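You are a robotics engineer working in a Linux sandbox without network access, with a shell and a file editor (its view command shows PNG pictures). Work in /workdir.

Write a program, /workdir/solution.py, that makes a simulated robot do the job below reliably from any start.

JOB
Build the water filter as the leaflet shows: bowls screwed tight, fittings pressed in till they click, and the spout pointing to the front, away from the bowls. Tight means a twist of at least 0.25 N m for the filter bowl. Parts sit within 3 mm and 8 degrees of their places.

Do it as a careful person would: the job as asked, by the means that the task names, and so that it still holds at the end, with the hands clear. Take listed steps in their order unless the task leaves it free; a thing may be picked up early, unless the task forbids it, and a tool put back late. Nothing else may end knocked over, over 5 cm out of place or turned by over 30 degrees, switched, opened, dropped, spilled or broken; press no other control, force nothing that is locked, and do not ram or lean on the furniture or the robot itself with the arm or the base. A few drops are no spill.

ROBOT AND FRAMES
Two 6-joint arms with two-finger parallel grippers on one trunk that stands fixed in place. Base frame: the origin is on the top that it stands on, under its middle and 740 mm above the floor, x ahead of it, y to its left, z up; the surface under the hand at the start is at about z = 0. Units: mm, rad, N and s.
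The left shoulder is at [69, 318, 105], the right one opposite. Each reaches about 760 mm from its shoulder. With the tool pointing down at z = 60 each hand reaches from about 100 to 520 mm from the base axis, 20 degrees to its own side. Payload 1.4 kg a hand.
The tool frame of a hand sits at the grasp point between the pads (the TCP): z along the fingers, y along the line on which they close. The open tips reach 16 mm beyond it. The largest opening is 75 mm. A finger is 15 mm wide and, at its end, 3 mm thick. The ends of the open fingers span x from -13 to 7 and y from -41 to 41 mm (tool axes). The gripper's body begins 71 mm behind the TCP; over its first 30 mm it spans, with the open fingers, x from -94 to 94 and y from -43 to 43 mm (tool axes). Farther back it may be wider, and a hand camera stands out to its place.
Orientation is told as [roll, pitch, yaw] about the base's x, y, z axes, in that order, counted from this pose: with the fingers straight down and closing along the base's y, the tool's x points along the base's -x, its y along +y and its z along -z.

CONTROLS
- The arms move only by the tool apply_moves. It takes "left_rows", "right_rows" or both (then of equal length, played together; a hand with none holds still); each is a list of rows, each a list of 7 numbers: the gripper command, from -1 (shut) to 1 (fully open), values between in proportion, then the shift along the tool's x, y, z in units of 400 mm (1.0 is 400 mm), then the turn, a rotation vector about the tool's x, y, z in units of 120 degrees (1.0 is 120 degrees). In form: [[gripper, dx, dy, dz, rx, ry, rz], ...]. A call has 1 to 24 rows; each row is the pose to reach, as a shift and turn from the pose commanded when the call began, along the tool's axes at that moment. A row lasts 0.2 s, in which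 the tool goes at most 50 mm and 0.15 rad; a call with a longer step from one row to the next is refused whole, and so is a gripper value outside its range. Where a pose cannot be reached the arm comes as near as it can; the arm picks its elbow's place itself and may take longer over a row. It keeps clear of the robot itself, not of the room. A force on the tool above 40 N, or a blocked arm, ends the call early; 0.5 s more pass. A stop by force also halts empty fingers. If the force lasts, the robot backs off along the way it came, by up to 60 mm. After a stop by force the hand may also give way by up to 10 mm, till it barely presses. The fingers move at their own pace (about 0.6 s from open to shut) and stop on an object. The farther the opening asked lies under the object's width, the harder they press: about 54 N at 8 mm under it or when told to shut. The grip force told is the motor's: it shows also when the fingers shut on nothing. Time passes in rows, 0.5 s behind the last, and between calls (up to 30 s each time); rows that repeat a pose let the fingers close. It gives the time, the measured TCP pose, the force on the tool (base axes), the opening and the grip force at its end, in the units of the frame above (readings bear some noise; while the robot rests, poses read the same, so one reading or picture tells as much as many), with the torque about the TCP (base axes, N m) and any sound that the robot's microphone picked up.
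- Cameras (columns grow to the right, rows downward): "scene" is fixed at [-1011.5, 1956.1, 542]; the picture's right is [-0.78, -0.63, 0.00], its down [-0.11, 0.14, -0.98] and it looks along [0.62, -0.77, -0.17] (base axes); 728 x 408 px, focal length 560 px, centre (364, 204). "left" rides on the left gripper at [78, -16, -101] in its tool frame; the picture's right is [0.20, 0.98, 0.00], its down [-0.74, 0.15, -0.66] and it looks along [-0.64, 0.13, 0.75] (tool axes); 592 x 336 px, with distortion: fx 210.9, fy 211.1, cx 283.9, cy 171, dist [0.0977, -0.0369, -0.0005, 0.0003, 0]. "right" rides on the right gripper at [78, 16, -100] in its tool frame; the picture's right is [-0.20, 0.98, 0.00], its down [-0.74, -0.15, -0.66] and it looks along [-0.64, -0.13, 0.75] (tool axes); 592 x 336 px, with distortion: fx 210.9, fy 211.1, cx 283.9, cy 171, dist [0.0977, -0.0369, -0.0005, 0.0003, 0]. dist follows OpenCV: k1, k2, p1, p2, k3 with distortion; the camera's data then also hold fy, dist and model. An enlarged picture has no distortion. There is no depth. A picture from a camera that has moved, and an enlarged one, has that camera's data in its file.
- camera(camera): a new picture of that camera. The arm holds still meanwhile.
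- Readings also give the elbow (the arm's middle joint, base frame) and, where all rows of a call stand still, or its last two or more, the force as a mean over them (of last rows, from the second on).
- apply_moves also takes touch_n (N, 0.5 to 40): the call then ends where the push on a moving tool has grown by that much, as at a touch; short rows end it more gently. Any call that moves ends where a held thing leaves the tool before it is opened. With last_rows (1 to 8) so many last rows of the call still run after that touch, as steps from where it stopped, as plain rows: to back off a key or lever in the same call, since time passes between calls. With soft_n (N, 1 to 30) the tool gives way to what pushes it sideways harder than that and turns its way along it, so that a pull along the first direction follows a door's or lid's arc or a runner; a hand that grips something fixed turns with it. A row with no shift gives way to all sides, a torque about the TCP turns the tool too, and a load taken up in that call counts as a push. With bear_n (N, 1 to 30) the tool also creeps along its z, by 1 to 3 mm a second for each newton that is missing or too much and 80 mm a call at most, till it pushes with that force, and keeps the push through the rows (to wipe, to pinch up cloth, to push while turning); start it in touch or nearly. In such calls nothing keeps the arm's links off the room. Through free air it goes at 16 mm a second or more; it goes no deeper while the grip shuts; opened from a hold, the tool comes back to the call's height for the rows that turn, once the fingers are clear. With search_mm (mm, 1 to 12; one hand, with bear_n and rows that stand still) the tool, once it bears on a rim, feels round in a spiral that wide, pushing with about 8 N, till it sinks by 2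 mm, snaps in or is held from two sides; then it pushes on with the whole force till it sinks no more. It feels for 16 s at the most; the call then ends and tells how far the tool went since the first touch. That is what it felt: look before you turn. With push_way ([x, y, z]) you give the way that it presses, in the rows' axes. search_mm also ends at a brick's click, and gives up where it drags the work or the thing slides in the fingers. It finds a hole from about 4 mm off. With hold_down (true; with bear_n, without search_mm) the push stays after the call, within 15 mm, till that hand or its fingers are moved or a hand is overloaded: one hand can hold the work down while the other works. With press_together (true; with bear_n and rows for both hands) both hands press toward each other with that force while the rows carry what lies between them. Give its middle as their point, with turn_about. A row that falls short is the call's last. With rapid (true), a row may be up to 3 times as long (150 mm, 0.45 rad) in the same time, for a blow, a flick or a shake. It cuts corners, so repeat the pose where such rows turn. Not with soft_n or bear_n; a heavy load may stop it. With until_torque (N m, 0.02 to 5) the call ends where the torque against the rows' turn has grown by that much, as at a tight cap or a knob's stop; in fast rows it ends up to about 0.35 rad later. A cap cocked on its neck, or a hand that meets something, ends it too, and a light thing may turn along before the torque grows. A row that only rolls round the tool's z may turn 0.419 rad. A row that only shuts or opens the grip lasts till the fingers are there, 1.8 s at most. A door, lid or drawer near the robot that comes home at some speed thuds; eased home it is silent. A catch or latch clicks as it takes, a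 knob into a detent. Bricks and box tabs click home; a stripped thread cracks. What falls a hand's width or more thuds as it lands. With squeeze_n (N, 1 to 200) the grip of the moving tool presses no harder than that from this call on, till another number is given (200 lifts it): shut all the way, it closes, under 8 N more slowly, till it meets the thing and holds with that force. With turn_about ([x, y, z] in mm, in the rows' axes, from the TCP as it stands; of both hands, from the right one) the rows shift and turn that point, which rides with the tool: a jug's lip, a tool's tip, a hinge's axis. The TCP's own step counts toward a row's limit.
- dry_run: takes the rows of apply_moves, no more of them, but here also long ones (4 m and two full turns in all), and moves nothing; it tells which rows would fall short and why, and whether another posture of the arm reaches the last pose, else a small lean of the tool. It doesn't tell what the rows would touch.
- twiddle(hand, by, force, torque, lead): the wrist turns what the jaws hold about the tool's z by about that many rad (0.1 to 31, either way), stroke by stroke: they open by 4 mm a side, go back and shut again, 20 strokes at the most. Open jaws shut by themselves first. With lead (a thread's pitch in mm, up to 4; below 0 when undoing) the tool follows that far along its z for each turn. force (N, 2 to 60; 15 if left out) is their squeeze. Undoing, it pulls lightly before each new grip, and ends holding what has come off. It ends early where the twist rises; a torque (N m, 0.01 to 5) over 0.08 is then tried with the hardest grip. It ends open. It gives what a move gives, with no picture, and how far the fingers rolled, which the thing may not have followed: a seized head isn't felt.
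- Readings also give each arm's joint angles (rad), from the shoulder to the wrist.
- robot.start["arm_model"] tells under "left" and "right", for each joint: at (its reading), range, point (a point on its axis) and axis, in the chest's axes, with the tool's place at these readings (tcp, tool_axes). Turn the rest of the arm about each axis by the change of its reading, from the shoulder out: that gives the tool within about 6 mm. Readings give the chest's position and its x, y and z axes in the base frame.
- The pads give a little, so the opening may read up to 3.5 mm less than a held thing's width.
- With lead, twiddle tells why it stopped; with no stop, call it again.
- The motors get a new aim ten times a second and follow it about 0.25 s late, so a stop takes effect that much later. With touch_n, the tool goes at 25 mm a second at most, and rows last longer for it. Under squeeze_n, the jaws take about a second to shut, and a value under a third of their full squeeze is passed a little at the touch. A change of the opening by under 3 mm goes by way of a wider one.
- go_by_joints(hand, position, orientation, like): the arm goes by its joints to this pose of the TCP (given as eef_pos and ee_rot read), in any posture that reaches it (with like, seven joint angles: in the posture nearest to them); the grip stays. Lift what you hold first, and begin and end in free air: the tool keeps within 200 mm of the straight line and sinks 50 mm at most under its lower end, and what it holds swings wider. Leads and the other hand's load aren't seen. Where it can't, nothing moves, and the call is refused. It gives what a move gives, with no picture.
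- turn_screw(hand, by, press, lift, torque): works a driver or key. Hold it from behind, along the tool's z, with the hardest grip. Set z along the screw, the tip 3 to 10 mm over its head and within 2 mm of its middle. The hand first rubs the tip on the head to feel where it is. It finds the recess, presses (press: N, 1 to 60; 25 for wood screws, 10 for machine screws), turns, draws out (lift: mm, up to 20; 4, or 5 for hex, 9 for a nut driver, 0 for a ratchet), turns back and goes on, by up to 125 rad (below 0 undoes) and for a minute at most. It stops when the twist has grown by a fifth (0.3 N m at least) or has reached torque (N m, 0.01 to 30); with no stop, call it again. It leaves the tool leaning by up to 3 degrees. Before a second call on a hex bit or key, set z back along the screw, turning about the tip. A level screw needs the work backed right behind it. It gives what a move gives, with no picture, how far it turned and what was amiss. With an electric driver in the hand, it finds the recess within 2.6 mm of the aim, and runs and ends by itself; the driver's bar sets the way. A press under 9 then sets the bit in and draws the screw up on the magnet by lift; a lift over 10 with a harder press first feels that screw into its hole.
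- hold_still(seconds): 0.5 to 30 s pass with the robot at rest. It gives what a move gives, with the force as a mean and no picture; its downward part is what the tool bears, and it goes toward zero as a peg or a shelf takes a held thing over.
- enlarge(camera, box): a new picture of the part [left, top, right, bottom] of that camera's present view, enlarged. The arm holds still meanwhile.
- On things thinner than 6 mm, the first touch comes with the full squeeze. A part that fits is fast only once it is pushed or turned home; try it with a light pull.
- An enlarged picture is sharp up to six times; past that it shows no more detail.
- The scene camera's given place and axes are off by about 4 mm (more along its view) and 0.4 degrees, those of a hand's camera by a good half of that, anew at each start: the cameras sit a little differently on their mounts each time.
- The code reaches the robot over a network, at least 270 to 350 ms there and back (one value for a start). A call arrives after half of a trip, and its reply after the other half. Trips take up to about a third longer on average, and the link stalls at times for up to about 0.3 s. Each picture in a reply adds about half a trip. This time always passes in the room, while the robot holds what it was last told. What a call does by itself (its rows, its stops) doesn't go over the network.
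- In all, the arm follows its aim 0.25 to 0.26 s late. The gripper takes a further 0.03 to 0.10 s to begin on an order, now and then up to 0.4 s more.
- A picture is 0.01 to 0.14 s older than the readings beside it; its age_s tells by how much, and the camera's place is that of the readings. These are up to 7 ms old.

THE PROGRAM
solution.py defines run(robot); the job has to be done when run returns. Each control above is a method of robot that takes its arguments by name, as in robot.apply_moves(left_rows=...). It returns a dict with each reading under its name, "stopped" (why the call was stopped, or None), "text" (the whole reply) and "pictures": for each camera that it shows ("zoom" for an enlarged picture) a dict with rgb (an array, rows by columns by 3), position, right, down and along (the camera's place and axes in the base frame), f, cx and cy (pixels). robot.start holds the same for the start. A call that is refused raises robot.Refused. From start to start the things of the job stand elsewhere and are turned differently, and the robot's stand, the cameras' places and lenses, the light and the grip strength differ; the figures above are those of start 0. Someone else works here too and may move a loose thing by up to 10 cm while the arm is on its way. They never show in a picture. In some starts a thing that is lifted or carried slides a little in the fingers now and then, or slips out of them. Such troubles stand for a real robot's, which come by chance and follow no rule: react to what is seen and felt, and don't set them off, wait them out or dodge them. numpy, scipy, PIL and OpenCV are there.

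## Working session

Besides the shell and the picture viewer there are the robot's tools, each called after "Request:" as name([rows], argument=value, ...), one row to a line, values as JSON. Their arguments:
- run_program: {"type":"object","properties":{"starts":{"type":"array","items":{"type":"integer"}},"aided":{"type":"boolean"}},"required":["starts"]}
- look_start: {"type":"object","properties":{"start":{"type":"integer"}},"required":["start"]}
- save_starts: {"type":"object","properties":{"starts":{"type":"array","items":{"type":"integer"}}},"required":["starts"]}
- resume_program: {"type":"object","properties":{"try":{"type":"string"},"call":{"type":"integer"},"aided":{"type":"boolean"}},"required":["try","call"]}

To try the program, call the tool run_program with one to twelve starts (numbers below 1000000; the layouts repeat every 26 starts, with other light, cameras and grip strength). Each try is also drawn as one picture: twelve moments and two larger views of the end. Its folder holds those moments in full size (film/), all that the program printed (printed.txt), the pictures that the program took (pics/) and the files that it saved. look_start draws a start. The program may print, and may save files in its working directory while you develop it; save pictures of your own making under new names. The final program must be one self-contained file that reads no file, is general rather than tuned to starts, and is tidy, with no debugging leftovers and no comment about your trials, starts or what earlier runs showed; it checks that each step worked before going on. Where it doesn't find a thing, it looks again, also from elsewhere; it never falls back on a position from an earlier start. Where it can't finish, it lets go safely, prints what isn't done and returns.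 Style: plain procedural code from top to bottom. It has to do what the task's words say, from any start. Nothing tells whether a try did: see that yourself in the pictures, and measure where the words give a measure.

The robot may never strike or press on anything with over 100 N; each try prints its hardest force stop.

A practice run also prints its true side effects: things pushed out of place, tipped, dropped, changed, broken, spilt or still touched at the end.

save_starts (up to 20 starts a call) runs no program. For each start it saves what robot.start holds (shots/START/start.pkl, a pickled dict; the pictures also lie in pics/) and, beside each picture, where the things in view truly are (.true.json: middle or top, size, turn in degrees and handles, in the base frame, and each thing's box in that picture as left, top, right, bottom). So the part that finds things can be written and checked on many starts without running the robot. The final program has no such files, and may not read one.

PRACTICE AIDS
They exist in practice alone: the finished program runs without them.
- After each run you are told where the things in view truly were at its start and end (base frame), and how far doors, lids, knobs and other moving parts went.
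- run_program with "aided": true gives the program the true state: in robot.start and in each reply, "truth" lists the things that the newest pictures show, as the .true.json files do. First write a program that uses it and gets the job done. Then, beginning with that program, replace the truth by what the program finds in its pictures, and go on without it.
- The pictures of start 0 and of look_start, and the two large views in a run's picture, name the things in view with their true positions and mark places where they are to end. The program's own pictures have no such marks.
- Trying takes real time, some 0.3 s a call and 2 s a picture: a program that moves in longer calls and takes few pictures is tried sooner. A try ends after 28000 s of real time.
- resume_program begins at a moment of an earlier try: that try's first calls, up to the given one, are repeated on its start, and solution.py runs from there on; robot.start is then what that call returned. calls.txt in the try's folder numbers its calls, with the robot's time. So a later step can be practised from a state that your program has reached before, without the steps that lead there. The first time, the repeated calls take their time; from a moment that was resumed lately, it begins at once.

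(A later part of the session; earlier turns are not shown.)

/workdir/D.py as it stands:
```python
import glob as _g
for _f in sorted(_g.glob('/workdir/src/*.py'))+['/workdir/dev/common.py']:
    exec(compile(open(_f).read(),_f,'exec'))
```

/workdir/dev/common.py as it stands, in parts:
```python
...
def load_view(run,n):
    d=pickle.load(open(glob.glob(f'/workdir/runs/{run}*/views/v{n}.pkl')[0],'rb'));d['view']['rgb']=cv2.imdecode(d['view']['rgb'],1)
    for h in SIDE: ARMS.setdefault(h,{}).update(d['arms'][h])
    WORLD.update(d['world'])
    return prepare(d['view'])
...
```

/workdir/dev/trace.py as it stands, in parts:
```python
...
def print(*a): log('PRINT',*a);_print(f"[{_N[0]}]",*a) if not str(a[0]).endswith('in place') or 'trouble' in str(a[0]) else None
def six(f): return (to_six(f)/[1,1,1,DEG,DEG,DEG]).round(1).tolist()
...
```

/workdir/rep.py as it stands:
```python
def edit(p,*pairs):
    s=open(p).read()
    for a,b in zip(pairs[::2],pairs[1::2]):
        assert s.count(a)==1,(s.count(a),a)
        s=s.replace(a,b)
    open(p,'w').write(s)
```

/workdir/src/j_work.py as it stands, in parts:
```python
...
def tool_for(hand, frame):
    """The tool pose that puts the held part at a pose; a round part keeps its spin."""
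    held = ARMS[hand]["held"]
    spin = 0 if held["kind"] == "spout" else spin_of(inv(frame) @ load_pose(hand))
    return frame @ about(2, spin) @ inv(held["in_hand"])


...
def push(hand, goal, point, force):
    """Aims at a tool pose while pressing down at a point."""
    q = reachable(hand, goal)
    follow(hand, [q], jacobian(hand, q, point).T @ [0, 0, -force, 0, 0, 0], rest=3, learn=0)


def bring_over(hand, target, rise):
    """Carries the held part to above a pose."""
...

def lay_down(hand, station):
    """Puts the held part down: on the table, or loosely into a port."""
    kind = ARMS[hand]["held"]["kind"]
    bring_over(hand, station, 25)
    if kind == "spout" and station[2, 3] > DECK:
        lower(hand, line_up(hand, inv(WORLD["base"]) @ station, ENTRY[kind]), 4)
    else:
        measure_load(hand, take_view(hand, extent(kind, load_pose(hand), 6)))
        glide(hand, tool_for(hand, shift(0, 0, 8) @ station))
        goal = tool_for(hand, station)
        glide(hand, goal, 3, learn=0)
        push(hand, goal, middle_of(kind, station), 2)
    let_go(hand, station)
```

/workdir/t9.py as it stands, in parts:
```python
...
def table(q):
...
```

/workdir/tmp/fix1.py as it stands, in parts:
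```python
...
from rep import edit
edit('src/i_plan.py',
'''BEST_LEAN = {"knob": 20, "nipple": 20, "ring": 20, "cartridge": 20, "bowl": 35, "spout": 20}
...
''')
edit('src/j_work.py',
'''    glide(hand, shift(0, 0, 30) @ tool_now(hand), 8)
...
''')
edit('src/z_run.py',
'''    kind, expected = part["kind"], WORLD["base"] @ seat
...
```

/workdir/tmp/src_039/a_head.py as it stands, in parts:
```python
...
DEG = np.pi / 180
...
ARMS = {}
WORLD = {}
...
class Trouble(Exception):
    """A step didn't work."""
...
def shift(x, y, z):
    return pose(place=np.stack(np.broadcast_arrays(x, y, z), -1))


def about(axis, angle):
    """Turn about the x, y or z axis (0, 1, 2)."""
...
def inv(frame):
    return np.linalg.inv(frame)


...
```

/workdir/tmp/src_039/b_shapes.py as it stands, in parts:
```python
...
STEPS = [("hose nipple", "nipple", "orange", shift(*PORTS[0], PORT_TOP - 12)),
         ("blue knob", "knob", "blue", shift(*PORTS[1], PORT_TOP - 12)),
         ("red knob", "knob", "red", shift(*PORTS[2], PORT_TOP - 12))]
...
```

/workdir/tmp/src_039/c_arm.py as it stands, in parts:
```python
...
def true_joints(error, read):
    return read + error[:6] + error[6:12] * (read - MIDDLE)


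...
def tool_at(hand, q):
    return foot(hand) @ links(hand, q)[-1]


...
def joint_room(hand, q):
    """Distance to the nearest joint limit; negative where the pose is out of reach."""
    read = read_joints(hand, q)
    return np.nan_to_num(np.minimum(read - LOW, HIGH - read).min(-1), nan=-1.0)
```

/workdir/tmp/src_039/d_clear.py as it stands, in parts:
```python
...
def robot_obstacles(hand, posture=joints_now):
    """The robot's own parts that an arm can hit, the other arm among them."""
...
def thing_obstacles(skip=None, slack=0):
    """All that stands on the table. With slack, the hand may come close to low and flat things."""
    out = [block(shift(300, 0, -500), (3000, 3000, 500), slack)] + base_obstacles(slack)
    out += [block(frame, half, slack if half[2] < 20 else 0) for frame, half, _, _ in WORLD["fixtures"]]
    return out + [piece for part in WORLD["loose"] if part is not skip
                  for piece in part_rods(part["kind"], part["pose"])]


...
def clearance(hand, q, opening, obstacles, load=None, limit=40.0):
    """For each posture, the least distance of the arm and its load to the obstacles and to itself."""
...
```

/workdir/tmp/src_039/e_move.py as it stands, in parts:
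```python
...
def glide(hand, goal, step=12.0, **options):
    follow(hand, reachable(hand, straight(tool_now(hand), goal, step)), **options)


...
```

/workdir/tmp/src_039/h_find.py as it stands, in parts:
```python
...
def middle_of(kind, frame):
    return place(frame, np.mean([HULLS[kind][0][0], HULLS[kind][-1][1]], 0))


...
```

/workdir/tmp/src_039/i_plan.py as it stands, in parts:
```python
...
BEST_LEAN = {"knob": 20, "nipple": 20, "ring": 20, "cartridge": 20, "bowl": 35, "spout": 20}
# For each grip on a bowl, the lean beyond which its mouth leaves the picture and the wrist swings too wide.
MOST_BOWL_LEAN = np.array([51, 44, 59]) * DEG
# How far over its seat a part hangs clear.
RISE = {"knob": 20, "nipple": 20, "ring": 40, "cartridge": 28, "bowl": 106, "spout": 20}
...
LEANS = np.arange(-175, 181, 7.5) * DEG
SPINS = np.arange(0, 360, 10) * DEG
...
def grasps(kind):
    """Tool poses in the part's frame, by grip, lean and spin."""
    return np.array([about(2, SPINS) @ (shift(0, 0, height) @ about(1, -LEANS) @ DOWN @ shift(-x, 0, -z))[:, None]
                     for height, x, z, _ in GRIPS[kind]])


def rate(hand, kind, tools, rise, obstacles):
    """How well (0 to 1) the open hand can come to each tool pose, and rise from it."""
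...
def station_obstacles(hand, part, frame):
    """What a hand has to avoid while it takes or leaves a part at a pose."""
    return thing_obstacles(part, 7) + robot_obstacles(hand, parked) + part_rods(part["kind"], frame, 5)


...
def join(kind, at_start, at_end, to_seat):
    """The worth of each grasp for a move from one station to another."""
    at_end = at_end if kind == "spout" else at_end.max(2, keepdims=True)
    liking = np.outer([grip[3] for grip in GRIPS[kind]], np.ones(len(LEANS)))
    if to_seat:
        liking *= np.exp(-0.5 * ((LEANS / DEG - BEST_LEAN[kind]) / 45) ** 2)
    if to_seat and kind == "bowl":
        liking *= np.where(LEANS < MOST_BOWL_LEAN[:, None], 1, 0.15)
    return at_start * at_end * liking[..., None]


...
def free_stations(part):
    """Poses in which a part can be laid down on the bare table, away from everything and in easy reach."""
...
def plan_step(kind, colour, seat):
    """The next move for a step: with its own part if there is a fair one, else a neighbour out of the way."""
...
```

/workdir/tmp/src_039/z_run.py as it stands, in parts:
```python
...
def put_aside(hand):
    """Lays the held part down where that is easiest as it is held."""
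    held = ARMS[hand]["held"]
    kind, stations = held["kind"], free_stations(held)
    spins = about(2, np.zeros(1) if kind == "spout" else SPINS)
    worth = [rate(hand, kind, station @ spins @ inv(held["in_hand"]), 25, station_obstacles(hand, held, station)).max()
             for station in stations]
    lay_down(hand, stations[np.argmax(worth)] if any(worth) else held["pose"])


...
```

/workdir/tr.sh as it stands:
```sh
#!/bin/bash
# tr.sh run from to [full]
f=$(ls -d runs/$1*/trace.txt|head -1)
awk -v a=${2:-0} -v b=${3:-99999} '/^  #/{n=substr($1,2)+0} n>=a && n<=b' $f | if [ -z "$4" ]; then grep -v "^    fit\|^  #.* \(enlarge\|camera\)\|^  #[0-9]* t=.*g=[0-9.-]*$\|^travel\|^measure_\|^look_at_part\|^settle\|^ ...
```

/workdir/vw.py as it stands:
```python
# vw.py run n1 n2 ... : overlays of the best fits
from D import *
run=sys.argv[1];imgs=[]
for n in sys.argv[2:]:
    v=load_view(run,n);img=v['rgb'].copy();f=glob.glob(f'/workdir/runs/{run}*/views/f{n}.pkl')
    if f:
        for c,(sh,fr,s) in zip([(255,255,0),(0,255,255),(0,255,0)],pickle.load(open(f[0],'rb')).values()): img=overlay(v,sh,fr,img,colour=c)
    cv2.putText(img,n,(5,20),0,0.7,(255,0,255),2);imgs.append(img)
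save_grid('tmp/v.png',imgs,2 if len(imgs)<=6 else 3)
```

```bash
cd /workdir; echo == 115; n=$(grep -n "seal ring 2: in place" runs/039_start115/trace.txt | cut -d: -f1); tail -n +$n runs/039_start115/trace.txt | grep -v "^    fit\|enlarge\|camera\|^measure\|^settle\|^travel\|^MATCH\|^look_at_part" | sed -e 's/ M=\[[^]]*\]//' -e 's/apply //' -e 's/ g=[0-9.-]*//' -e 's/ t=[0-9]*//' -e 's/, /,/g' -e 's/ cpu.*//' | cut -c1-150 | head -50
```

```text
== 115
PRINT seal ring 2: in place
CHECKPOINT 210 ring red
PLAN ring red ring 0.05 right lean 58 z 11 from [154.2 299.3  21.6] station None
take right ring
  #211 go_by r n=0 p=[339.5,59.1,111.4] F=[1.0,-0.3,-2.7] w=71.4
  #212 r n=2 p=[340.9,60.0,129.9] F=[0.7,-1.5,-3.1] w=71.4
  #213 r n=18 p=[318.4,207.3,179.9] F=[-2.5,-3.3,-1.6] w=71.4
  #214 r n=9 p=[195.0,261.6,75.9] F=[-5.7,-8.1,-1.5] w=71.4
BEST ring 0.66 298 [0.3,0.9,-1.7,-0.8,0.4,0.1]
  #216 r n=5 p=[171.4,281.0,60.5] F=[-4.6,-8.3,-1.1] w=71.4
BEST ring 0.71 277 [0.3,0.2,0.0,0.5,0.2,-0.3]
  #218 r n=6 p=[151.2,295.7,45.0] F=[-0.9,-2.6,0.8] w=71.4
LAG [0,1,2,-3,-1,-1]
  #219 r n=8 p=[151.0,300.9,46.1] F=[-1.5,-2.5,0.7] w=71.4
  #220 r n=7 p=[154.3,295.3,42.8] F=[-3.4,-10.3,-0.9] w=71.4
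  #221 r n=8 p=[152.8,298.4,44.8] F=[-1.2,-5.0,0.8] w=71.4
  #222 r n=4 p=[153.7,301.7,47.8] F=[-4.3,-10.7,-0.9] w=53.4
lift right
  #223 r n=6 p=[154.9,298.8,77.4] F=[-4.4,-8.4,-1.2] w=53.4
bring_over right 40
  #225 r n=24 p=[358.0,95.1,221.8] F=[1.6,5.4,3.1] w=53.4
  #226 r n=4 p=[373.6,54.8,246.4] F=[2.3,5.2,2.3] w=53.4
  #227 r n=11 p=[378.3,-10.6,101.3] F=[-0.9,1.6,2.0] w=53.4
line_up right 18
  #228 r n=6 p=[376.7,-15.6,76.0] F=[-0.4,0.0,3.0] w=53.4
AT [-0.1,1.9,43.7,6.8,5.4,-70.0] seat off [0.8,-2.9,-1.6]
  #231 r n=7 p=[378.0,-18.3,64.2] F=[-3.5,-5.5,0.0] w=53.4
AT [2.1,2.5,39.0,4.7,3.2,-70.1] seat off [0.7,-3.0,-1.5]
  #234 r n=5 p=[378.8,-17.2,63.1] F=[-3.1,-4.2,4.0] w=53.4
LAG [-1,3,-1,1,3,-1]
AT [1.9,4.2,35.6,2.7,1.4,-70.3] seat off [0.0,-3.5,-2.3]
  #237 r n=7 p=[378.1,-12.4,61.1] F=[-1.0,-0.3,9.8] w=53.4
LAG [0,3,2,-1,2,-1]
  #238 r n=7 p=[378.6,-11.4,60.7] F=[-0.9,0.9,11.5] w=53.4
LAG [0,3,3,-1,3,-1]
  #239 r n=7 p=[379.3,-11.9,60.5] F=[-1.5,1.1,11.5] w=53.4
LAG [0,3,3,0,3,-1]
  #240 r n=7 p=[379.8,-12.5,60.4] F=[-1.2,0.8,12.5] w=53.4
LAG [0,3,3,1,4,-1]
  #241 r n=7 p=[379.8,-12.7,60.4] F=[-1.0,-0.7,11.7] w=53.4
LAG [0,3,3,1,3,-1]
  #242 r n=7 p=[379.3,-12.3,60.2] F=[-0.7,0.5,10.8] w=53.4
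LAG [0,3,3,1,3,0]
  #243 r n=8 p=[382.1,-13.7,58.2] F=[-5.6,-3.9,14.1] w=53.4
LAG [-1,5,2,1,4,0]
  #244 r n=3 p=[383.1,-13.9,57.4] F=[-6.0,0.6,16.7] w=53.4
LAG [-1,5,3,0,5,1]
  #245 r n=3 p=[383.1,-13.6,57.0] F=[-6.4,1.1,19.1] w=53.4
LAG [-1,6,3,0,5,-1]
ENTER False [-0.2 10.  11.8]
```

```bash
cd /workdir; W=150 ./tr.sh 039_start115 245 259 full | grep -v "^    fit" | head -40; python3 vw.py 039_start115 217 224 229 230 233 236 247 248 251 2>&1 | tail -1; cp tmp/v.png tmp/v115.png; python3 vw.py 039_start109 221 226 243 253 257 260 2>&1 | tail -1; ls runs/039_start109/views | grep ^v | tr -d 'v.pkl' | sort -n | awk '$1>310 && $1<375' | tr '\n' ' '
```

```text
  #245 r n=3 p=[383.1,-13.6,57] F=[-6.4,1.1,19.1] w=53.4
LAG [-1,6,3,0,5,-1]
ENTER False [-0.2 10.  11.8]
  #246 r n=6 p=[383.4,-14.4,61.5] F=[-0.7,-0.2,1.1] w=53.4
LAG [0,0,0,3,2,0]
  #247 r n=5 p=[382.4,-14.9,60.8] F=[1.4,0.7,3] w=53.4
LAG [-1,0,0,3,4,-1]
AT [-1.2,8.3,32.9,2.3,1,-71.6] seat off [0.4,-4,-1.9]
  #250 r n=4 p=[379.1,-14,60.2] F=[4.2,5.9,5.4] w=53.4
LAG [0,0,2,4,4,-1]
AT [0.2,7.6,31.9,1.8,0.9,-72.1] seat off [0.4,-4.9,-2]
  #253 r n=4 p=[378.7,-14,59.8] F=[3.6,2.3,7.6] w=53.4
LAG [1,1,2,3,4,-1]
AT [0.2,7.4,31.9,1.8,1,-72.5] seat off [0.4,-4.9,-2.4]
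settle right
  #256 r n=7 p=[377.5,-13.5,58.8] F=[0.7,1.4,9.7] w=53.4
LAG [0,3,2,1,4,-1]
  #257 r n=4 p=[379.3,-14.6,61.5] F=[-0.3,-0.5,1.9] w=53.4
PRINT trouble: the right arm ended short of its goal: it lags far behind
recover
withdraw right
  #258 r n=4 p=[375.6,-18.6,64.1] F=[0.8,-0.9,-3.3] w=53.4
CHECKPOINT 258 ring red
bring_over right 40
PRINT trouble: the ring can't be placed as it is held
recover
withdraw right
  #259 r n=3 p=[372.8,-20.9,69.3] F=[0.5,-0.5,-2.1] w=53.4
CHECKPOINT 259 ring red
put_aside right
lay_down right
bring_over right 25
PRINT trouble: the ring can't be placed as it is held
recover
withdraw right
IndexError: list index out of range
312 314 317 320 324 326 332 335 336 343 344 351 352 360 361 366 368 371 374 
```

View /workdir/tmp/v.png

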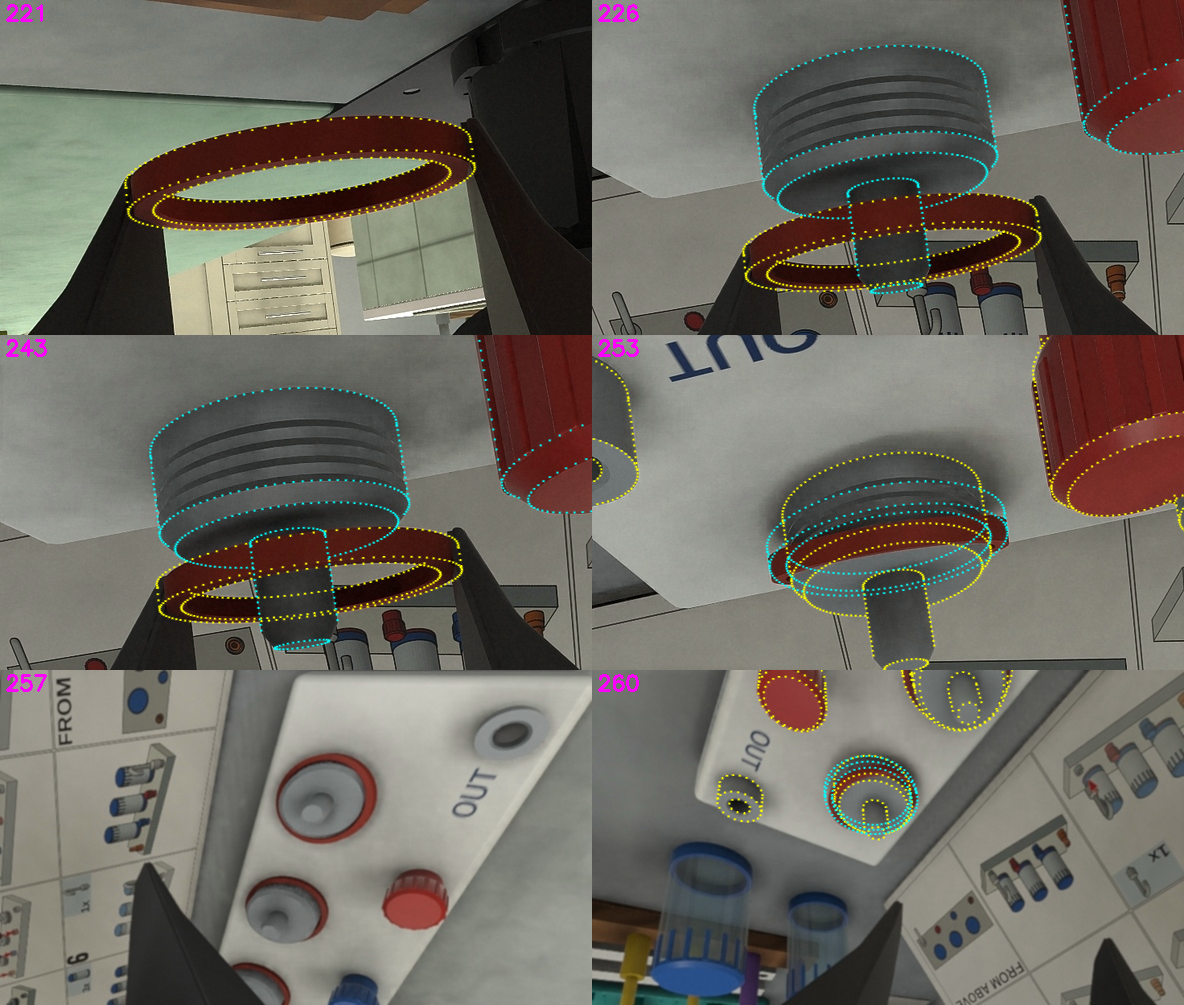

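```bash
cd /workdir; python3 - <<'E'
import cv2,glob
fs=sorted(glob.glob('runs/039_start115/film/*'));print(fs[-3:])
E
python3 vw.py 039_start115 224 229 230 248 2>&1 | tail -1; grep -n "CHECKPOINT\|PLAN" runs/039_start107/trace.txt | cut -d: -f2 | cut -c1-60 | tr '\n' '|' | sed -e 's/CHECKPOINT/\n/g' | cut -c1-130; cat > tmp/c115.py <<'E'
import sys;sys.path.insert(0,'/workdir')
from D import *
v=load_view('039_start115','230');h='right'
q=true_joints(ARMS[h]['error'],v['read']);print(q/DEG, joint_room(h,q))
obs=thing_obstacles()+robot_obstacles(h)
for o in obs:
    c=clearance(h,q,53,[o])[0]
    if c<25: print('%.1f'%c,o[0][:3,3].round(),np.round(o[1]),o[2])
print(six(tool_at(h,q)) if 'six' in globals() else tool_at(h,q))
E
python3 tmp/c115.py
```

```text
['runs/039_start115/film/09_365s.png', 'runs/039_start115/film/10_453s.png', 'runs/039_start115/film/11_553s.png']

 108 nipple orange cpu 56 mem 274 03|PLAN nipple orange nipple 0.73 left lean 13 z 41 from [117.4|
 133 knob blue cpu 58 mem 274 03|PLAN knob blue knob 0.82 left lean 20 z 28 from [124.8   5.4|
 180 knob red cpu 68 mem 274 03|PLAN knob red knob 0.64 right lean 28 z 27 from [ 34.2 161.8|
 235 ring red cpu 79 mem 274 03|PLAN ring red ring 0.66 left lean 13 z 13 from [185.8 142.1 |
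 289 ring red cpu 89 mem 274 03|PLAN ring red ring 0.62 left lean 13 z 13 from [187.8 228.6 |
 335 ring red cpu 98 mem 274 03|PLAN ring red ring 0.41 left lean 13 z 13 from [189.5 315.  |
 384 cartridge white cpu 110 mem 274 03|PLAN cartridge white cartridge 0.82 left lean 20 z 66 from [|
 438 cartridge black cpu 120 mem 274 03|PLAN cartridge black cartridge 0.82 left lean 20 z 66 from [|
 488 cartridge orange cpu 130 mem 274 03|PLAN cartridge orange cartridge 0.81 right lean 28 z 66 from|
 546 bowl blue cpu 146 mem 274 03|PLAN bowl blue bowl 0.54 left lean 50 z 75 from [441.5 -73.6|
 678 bowl blue cpu 158 mem 274 03|PLAN bowl blue bowl 0.36 right lean 43 z 75 from [ 289.7 -12|
 803 bowl blue cpu 174 mem 274 04|PLAN bowl blue bowl 0.55 right lean 50 z 75 from [ 364.6 -16|
 927 spout chrome cpu 192 mem 274 04|PLAN spout chrome spout 0.11 left lean 70 z 62 from [ 247.3 |
 1024 spout chrome cpu 226 mem 274 04|PLAN spout chrome spout 0.12 right lean 63 z 63 from [ 248.9|
 1051 spout chrome cpu 243 mem 274 04|PLAN spout chrome spout 0.66 right lean 43 z 96 from [291.  |
[ 57.6  20.9 101.4  39.7 -55.2 -68. ] 0.5922198788662477
10.7 [380. -20.  26.] [23. 23. 26.] True
19.5 [380. -20.  36.] [ 7.  7. 36.] True
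[378.9, -19.6, 75.5, 21.2, 121.1, -12.1]
```

View /workdir/tmp/v.png

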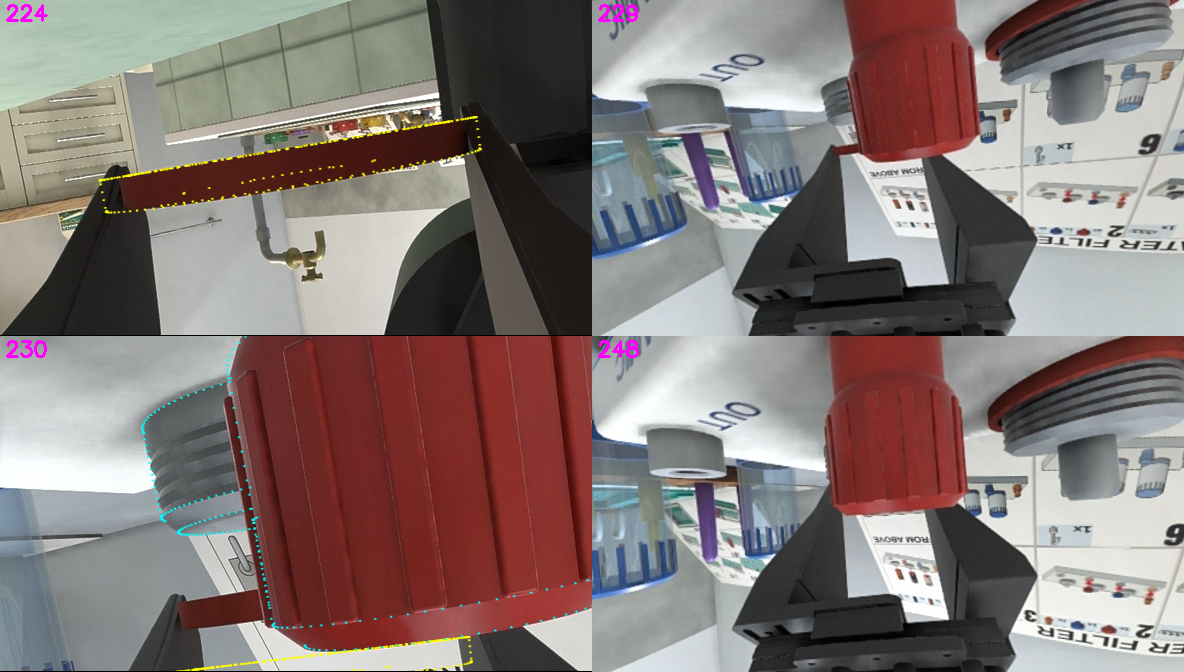

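```bash
cd /workdir; cat > tmp/fix2.py <<'E'
import sys;sys.path.insert(0,'/workdir')
from rep import edit
edit('src/i_plan.py',
'''# For each grip on a bowl, the lean beyond which its mouth leaves the picture and the wrist swings too wide.
MOST_BOWL_LEAN = np.array([51, 44, 59]) * DEG
''','''# For each grip, the lean beyond which a ring is seen edge-on, and a bowl's mouth leaves the picture.
MOST_LEAN = {"ring": (36, 36), "bowl": (51, 44, 59)}
''',
'''    if to_seat and kind == "bowl":
        liking *= np.where(LEANS < MOST_BOWL_LEAN[:, None], 1, 0.15)
''','''    if to_seat and kind in MOST_LEAN:
        liking *= np.where(np.greater.outer(MOST_LEAN[kind], np.abs(LEANS) / DEG), 1, 0.05)
''')
edit('src/j_work.py',
'''def lay_down(hand, station):
    """Puts the held part down: on the table, or loosely into a port."""
    kind = ARMS[hand]["held"]["kind"]
    bring_over(hand, station, 25)
''','''def lay_down(hand, station, drop=0):
    """Puts the held part down: on the table, or loosely into a port. With a drop, it is let go that much above."""
    kind, release = ARMS[hand]["held"]["kind"], shift(0, 0, drop) @ station
    bring_over(hand, release, 25)
''',
'''        glide(hand, tool_for(hand, shift(0, 0, 8) @ station))
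        goal = tool_for(hand, station)
''','''        glide(hand, tool_for(hand, shift(0, 0, 8) @ release))
        goal = tool_for(hand, release)
''',
'push(hand, goal, middle_of(kind, station), 2)','push(hand, goal, middle_of(kind, release), 2)')
edit('src/z_run.py',
'''    """Lays the held part down where that is easiest as it is held."""
    held = ARMS[hand]["held"]
    kind, stations = held["kind"], free_stations(held)
    spins = about(2, np.zeros(1) if kind == "spout" else SPINS)
    worth = [rate(hand, kind, station @ spins @ inv(held["in_hand"]), 25, station_obstacles(hand, held, station)).max()
             for station in stations]
    lay_down(hand, stations[np.argmax(worth)] if any(worth) else held["pose"])
''','''    """Lays the held part down where that is easiest as it is held, or else where it came from. If the hand
    can't get low enough, it lets the part go just above the table."""
    held = ARMS[hand]["held"]
    kind = held["kind"]
    tools = about(2, np.zeros(1) if kind == "spout" else SPINS) @ inv(held["in_hand"])
    for drop, stations in itertools.product((0, 10, 20, 35), (free_stations(held), [held["pose"]])):
        worth = [rate(hand, kind, shift(0, 0, drop) @ station @ tools, 25, station_obstacles(hand, held, station)).max()
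                 for station in stations]
        if any(worth):
            return lay_down(hand, stations[np.argmax(worth)], drop)
    raise Trouble(f"there is no way to put the {kind} down")
''')
E
python3 tmp/fix2.py; ./build.sh dev/trace.py
cat > t34.py <<'E'
from D import *
def load(run,n):
    d=pickle.load(open(f'/workdir/runs/{run}/state_{n}.pkl','rb'));ARMS.update(d['arms']);WORLD.update(d['world'],leeway=0,variety=0)
for run in sys.argv[1:]:
    cp=None;old=[]
    for l in open(f'/workdir/runs/{run}/trace.txt'):
        if l.startswith('CHECKPOINT') and 'ring' in l and cp is None: cp=int(l.split()[1])
        if l.startswith('PLAN ring'): p=l.split();old.append(f'{p[4]}{p[5][0]}{p[7]}')
    if cp is None: continue
    load(run,cp);o=[];t=time.time()
    for name,kind,colour,seat in STEPS[3:6]:
        for n in range(4):
            try: p=plan_step(kind,colour,seat)
            except Trouble as e: o.append(str(e));break
            g=p['grasp'];G=grasps(p['part']['kind']);i,j,k=np.unravel_index(np.abs(G-g).sum((-1,-2)).argmin(),G.shape[:3])
            txt='%s%.2f%s%d'%(p['part']['kind'][:2],p['worth'],p['hand'][0],round(LEANS[j]/DEG))
            if p['station'] is None: o.append(txt);WORLD['loose']=[q for q in WORLD['loose'] if q is not p['part']];break
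            o.append(txt+'->(%d,%d)'%tuple(p['station'][:2,3]));p['part']['pose']=p['station']
        WORLD['fitted'].append(dict(kind=kind,seat=seat))
    print(run,'L%d'%(int(run.split('start')[1])%26),' '.join(old),' NEW ',*o,'%.0fs'%(time.time()-t),flush=True)
E
ls runs | grep "^03[1379]_" | grep -v 108 | OMP_NUM_THREADS=1 xargs -n 8 -P 2 python3 t34.py | sort -k2.2n
```

```text
031_start10 L10 0.66l20 0.66l13 0.66l13  NEW  ri0.66l20 ri0.66l12 ri0.66l12 2s
031_start15 L15 0.66l13 0.66l13 0.51l13  NEW  ri0.66l12 ri0.66l12 ri0.51l12 2s
031_start18 L18 0.66l13 0.66l13 0.62l20  NEW  ri0.66l12 ri0.66l12 ri0.46l12 2s
031_start21 L21 0.66l13 0.66l13 0.65l13  NEW  ri0.66l12 ri0.66l12 ri0.54l12 2s
031_start24 L24 0.66l13 0.66l13 0.66l13  NEW  ri0.66l12 ri0.66l12 ri0.66l12 2s
031_start29 L3 0.66l13 0.62l13 0.58l13  NEW  ri0.66l12 ri0.61l12 ri0.43l12 2s
031_start30 L4 0.66l13 0.66l13 0.66l13  NEW  ri0.66l12 ri0.66l12 ri0.66l12 3s
031_start38 L12 0.66l20 0.66l20 0.65l20  NEW  ri0.66l20 ri0.66l20 ri0.65l20 2s
031_start51 L25 0.66l13 0.66l13 0.65l13  NEW  ri0.66l12 ri0.66l12 ri0.65l12 2s
031_start8 L8 0.66l13 0.66l13 0.66l13  NEW  ri0.66l12 ri0.66l12 ri0.66l12 2s
033_start57 L5 0.66l13 0.66l13 0.42r43  NEW  ri0.66l12 ri0.66l12 ri0.41l12 2s
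033_start58 L6 0.66l13 0.66l13 0.66l13  NEW  ri0.66l12 ri0.66l12 ri0.66l12 2s
033_start59 L7 0.66l13 0.65l13 0.31l13  NEW  ri0.66l12 ri0.65l12 ri0.31l12 2s
033_start61 L9 0.66l13 0.66l13 0.66l20  NEW  ri0.66l12 ri0.66l12 ri0.66l20 2s
033_start63 L11 0.66l13 0.57r35 0.17r58  NEW  ri0.66l12 ri0.57r35 ri0.05l-25->(225,45) ri0.27r12 4s
033_start65 L13 0.66l13 0.66l20 0.66l20  NEW  ri0.66l12 ri0.66l20 ri0.66l20 2s
033_start66 L14 0.66l13 0.66l13 0.66l13  NEW  ri0.66l12 ri0.66l12 ri0.66l12 2s
033_start68 L16 0.66l13 0.66l13 0.31l13  NEW  ri0.66l12 ri0.66l12 ri0.31l12 2s
033_start69 L17 0.66l13 0.66l20 0.41r43 0.30r58 0.26l20  NEW  ri0.66l12 ri0.66l20 ri0.28l20 2s
033_start72 L20 0.66l13 0.66l20 0.43l20  NEW  ri0.66l12 ri0.66l20 ri0.43l20 2s
033_start75 L23 0.66l13 0.66l13 0.66l13  NEW  ri0.66l12 ri0.66l12 ri0.66l12 2s
037_start100 L22 0.66l20 0.66l13 0.64l28  NEW  ri0.66l20 ri0.66l12 ri0.64l28 2s
037_start103 L25 0.66l13 0.64l13 0.64l13  NEW  ri0.66l12 ri0.64l12 ri0.64l12 2s
037_start79 L1 0.66l13 0.66l20 0.49l20  NEW  ri0.66l12 ri0.66l20 ri0.49l20 2s
037_start80 L2 0.66l20 0.66l20 0.57l13  NEW  ri0.66l20 ri0.66l20 ri0.57l12 2s
037_start81 L3 0.66l13 0.63l13 0.41l13  NEW  ri0.66l12 ri0.63l12 ri0.41l12 2s
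037_start82 L4 0.66l13 0.66l13 0.66l13  NEW  ri0.66l12 ri0.66l12 ri0.66l12 3s
037_start87 L9 0.66l13 0.65l13 0.62l20  NEW  ri0.66l12 ri0.65l12 ri0.62l20 3s
037_start89 L11 0.66l13 0.57r35 0.05l25 0.27r13  NEW  ri0.66l12 ri0.57r35 ri0.05l-25->(225,45) ri0.27r12 4s
037_start90 L12 0.66l20 0.66l20 0.65l20  NEW  ri0.66l20 ri0.66l20 ri0.65l20 2s
037_start92 L14 0.66l13 0.66l13 0.66l13  NEW  ri0.66l12 ri0.66l12 ri0.66l12 2s
037_start94 L16 0.66l13 0.66l13 0.33l13  NEW  ri0.66l12 ri0.66l12 ri0.33l12 2s
039_start104 L0 0.66l13 0.66l13 0.66l13  NEW  ri0.66l12 ri0.66l12 ri0.66l12 2s
039_start106 L2 0.66l20 0.66l20 0.58l13  NEW  ri0.66l20 ri0.66l20 ri0.58l12 2s
039_start107 L3 0.66l13 0.62l13 0.41l13  NEW  ri0.66l12 ri0.62l12 ri0.41l12 2s
039_start109 L5 0.66l13 0.65l13 0.44r43 0.63r20  NEW  ri0.66l12 ri0.65l12 ri0.40l12 3s
039_start113 L9 0.66l13 0.66l13 0.64l20  NEW  ri0.66l12 ri0.66l12 ri0.64l20 3s
039_start115 L11 0.66l13 0.56r35 0.05r58  NEW  ri0.66l12 ri0.56r35 ri0.05l-25->(240,30) ri0.27r12 4s
039_start116 L12 0.66l13 0.66l20 0.66l20  NEW  ri0.66l12 ri0.66l20 ri0.66l20 2s
039_start118 L14 0.66l13 0.66l13 0.66l13  NEW  ri0.66l12 ri0.66l12 ri0.66l12 2s
039_start120 L16 0.66l13 0.66l13 0.28l13  NEW  ri0.66l12 ri0.66l12 ri0.28l12 2s
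039_start121 L17 0.66l13 0.66l20 0.42r43 0.30r58 0.25l20  NEW  ri0.66l12 ri0.66l20 ri0.26l20 2s
039_start129 L25 0.66l13 0.66l13 0.66l13  NEW  ri0.66l12 ri0.66l12 ri0.66l12 2s
```

```bash
cd /workdir; sed -n '/^def fit_part/,/^def best_fit/p' src/h_find.py; grep -n "def solid_things" -A8 src/*.py | cut -d- -f3-; cat dev/common.py | sed -n '/def load_view/,/^def /p'; W=120 ./tr.sh 039_start107 235 289 full | grep -v "^    fit" | head -40
```

```text
def fit_part(views, kind, frame, doubt, search=3.0, hiders=()):
    """As fit, with the doubt along and about the room's axes, round the part's middle."""
    middle = pose(place=middle_of(kind, frame))
    result = fit(views, moved(inv(middle) @ frame, SHAPES[kind]), middle, doubt, search, hiders)
    return dict(result, pose=result["pose"] @ inv(middle) @ frame)


def best_fit(views, kind, guesses, doubt, search, hiders=()):
src/h_find.py:178:def solid_things(skip=None):
    """The base and what is on it, the loose parts, and the robot's feet."""
    return feet_obstacles() + base_obstacles() + [piece for part in WORLD["loose"] if part is not skip
                                                  for piece in part_rods(part["kind"], part["pose"])]


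def outline_share(views, kind, frame):
    """Fits a part to some pictures. Gives the share of its outline that they show, and its pose."""
    frame, things = fit_part(views, kind, frame, (4, 4, 2, 0.02, 0.02, 0.15))["pose"], solid_things()
def load_view(run,n):
    d=pickle.load(open(glob.glob(f'/workdir/runs/{run}*/views/v{n}.pkl')[0],'rb'));d['view']['rgb']=cv2.imdecode(d['view']['rgb'],1)
    for h in SIDE: ARMS.setdefault(h,{}).update(d['arms'][h])
    WORLD.update(d['world'])
    return prepare(d['view'])
def pinned(run,nz,nw,seat,kind,held=True):
BEST knob 0.67 265 [-0,-1.5,1.3,-0.8,0.8,-0.3]
PRINT red knob: in place
CHECKPOINT 235 ring red
look_around 110 4
travel right
  #236 go_by r n=0 p=[253.7,39,127.7] F=[0.7,-1.3,-1.6] w=42.5
  #237 r n=24 p=[277.4,-574.7,375.1] F=[1.1,1.4,-3.2] w=42.5
travel left
  #238 l n=23 p=[216.2,1.2,270.3] F=[1,0.4,1.7] w=43.6
travel left
  #240 l n=24 p=[384.7,100.9,237.2] F=[-0.3,-2,1.6] w=43.6
  #241 l n=4 p=[387.6,100.1,239] F=[-1.5,0.2,0.9] w=43.6
travel left
  #243 l n=14 p=[355.1,-23.8,217.6] F=[-1.1,6.4,-3.2] w=43.6
travel left
  #245 l n=24 p=[266.3,-34.1,204.9] F=[1.5,-4.4,3.4] w=43.6
  #246 l n=14 p=[253.5,-83.5,243.8] F=[1.7,-3.6,2.8] w=43.6
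find_parts None True
SHARE spout 0.17 [347.7 -40.5  92.1] tilt 1 
SHARE spout 0.16 [190.2  10.2  54.9] tilt 1 
SHARE spout 0.19 [296.6  21.9  45.5] tilt 94 
SHARE spout 0.14 [189.2  -5.   55.7] tilt 0 
SHARE spout 0.15 [282.7 -51.3  91. ] tilt 0 
SHARE spout 0.12 [243.5 -84.7  55.7] tilt 0 
SHARE spout 0.15 [330.6 -33.2  45.4] tilt 95 
SHARE spout 0.16 [200.6 -18.4  10.4] tilt 95 
SHARE spout 0.13 [339.7 186.1  88.4] tilt 1 
SHARE spout 0.16 [311.4 170.9  90.7] tilt 0 
MATCH spout 0.016 [347.7 -40.5  92.1]
look_around 50 2
travel left
  #248 l n=24 p=[270.2,566.5,369.1] F=[0.5,0.2,-2] w=43.6
  #249 l n=1 p=[270.2,566.5,369.3] F=[0.9,0.8,-2] w=43.6
travel right
  #250 r n=24 p=[481.9,-169.1,296.7] F=[0.3,0.6,2.5] w=42.5
  #251 r n=8 p=[458.8,-67.1,280.9] F=[-0.6,-0.9,0.5] w=42.5
travel right
  #253 r n=24 p=[372.6,-22,228.7] F=[3.6,1.7,2.3] w=42.5
  #254 r n=11 p=[383.7,5.3,243] F=[3.5,2.1,3] w=42.5
SHARE spout 0.10 [345.6 -38.6  92.9] tilt 1 close
```

```bash
cd /workdir && ls && wc -l src/*.py && cat build.sh && awk 'length>120' src/*.py | head && diff -r tmp/src_039 src
```

```text
D.py
build.sh
cal1.py
cal2.py
cal3.py
cal4.py
dev
exp1.py
exp2.py
exp3.py
exp4.py
exp5.py
kin0.py
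lib0.py
montage.py
par.sh
pics
rect.py
rep.py
runs
shots
solution.py
src
start0
survey.py
t.py
t10.py
t11.py
t12.py
t13.py
t14.py
t15.py
t16.py
t17.py
t18.py
t19.py
t2.py
t20.py
t21.py
t22.py
t23.py
t24.py
t25.py
t26.py
t27.py
t28.py
t29.py
t3.py
t30.py
t31.py
t32.py
t33.py
t34.py
t4.py
t5.py
t6.py
t7.py
t8.py
t9.py
tmp
tr.sh
trace.txt
vis0.py
vw.py
    89 src/a_head.py
    74 src/b_shapes.py
    96 src/c_arm.py
   161 src/d_clear.py
   206 src/e_move.py
   201 src/f_see.py
   200 src/g_survey.py
   313 src/h_find.py
   197 src/i_plan.py
   255 src/j_work.py
    75 src/k_screw.py
   237 src/z_run.py
  2104 total
#!/bin/bash
cd /workdir; cat src/*.py "$@" > solution.py; python3 -c "import solution"
diff -r tmp/src_039/i_plan.py src/i_plan.py
14,15c14,15
< # For each grip on a bowl, the lean beyond which its mouth leaves the picture and the wrist swings too wide.
< MOST_BOWL_LEAN = np.array([51, 44, 59]) * DEG
---
> # For each grip, the lean beyond which a ring is seen edge-on, and a bowl's mouth leaves the picture.
> MOST_LEAN = {"ring": (36, 36), "bowl": (51, 44, 59)}
86,87c86,87
<     if to_seat and kind == "bowl":
<         liking *= np.where(LEANS < MOST_BOWL_LEAN[:, None], 1, 0.15)
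---
>     if to_seat and kind in MOST_LEAN:
>         liking *= np.where(np.greater.outer(MOST_LEAN[kind], np.abs(LEANS) / DEG), 1, 0.05)
diff -r tmp/src_039/j_work.py src/j_work.py
243,246c243,246
< def lay_down(hand, station):
<     """Puts the held part down: on the table, or loosely into a port."""
<     kind = ARMS[hand]["held"]["kind"]
<     bring_over(hand, station, 25)
---
> def lay_down(hand, station, drop=0):
>     """Puts the held part down: on the table, or loosely into a port. With a drop, it is let go that much above."""
>     kind, release = ARMS[hand]["held"]["kind"], shift(0, 0, drop) @ station
>     bring_over(hand, release, 25)
251,252c251,252
<         glide(hand, tool_for(hand, shift(0, 0, 8) @ station))
<         goal = tool_for(hand, station)
---
>         glide(hand, tool_for(hand, shift(0, 0, 8) @ release))
>         goal = tool_for(hand, release)
254c254
<         push(hand, goal, middle_of(kind, station), 2)
---
>         push(hand, goal, middle_of(kind, release), 2)
diff -r tmp/src_039/z_run.py src/z_run.py
84c84,85
<     """Lays the held part down where that is easiest as it is held."""
---
>     """Lays the held part down where that is easiest as it is held, or else where it came from. If the hand
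>     can't get low enough, it lets the part go just above the table."""
86,90c87,94
<     kind, stations = held["kind"], free_stations(held)
<     spins = about(2, np.zeros(1) if kind == "spout" else SPINS)
<     worth = [rate(hand, kind, station @ spins @ inv(held["in_hand"]), 25, station_obstacles(hand, held, station)).max()
<              for station in stations]
<     lay_down(hand, stations[np.argmax(worth)] if any(worth) else held["pose"])
---
>     kind = held["kind"]
>     tools = about(2, np.zeros(1) if kind == "spout" else SPINS) @ inv(held["in_hand"])
>     for drop, stations in itertools.product((0, 10, 20, 35), (free_stations(held), [held["pose"]])):
>         worth = [rate(hand, kind, shift(0, 0, drop) @ station @ tools, 25, station_obstacles(hand, held, station)).max()
>                  for station in stations]
>         if any(worth):
>             return lay_down(hand, stations[np.argmax(worth)], drop)
>     raise Trouble(f"there is no way to put the {kind} down")
```

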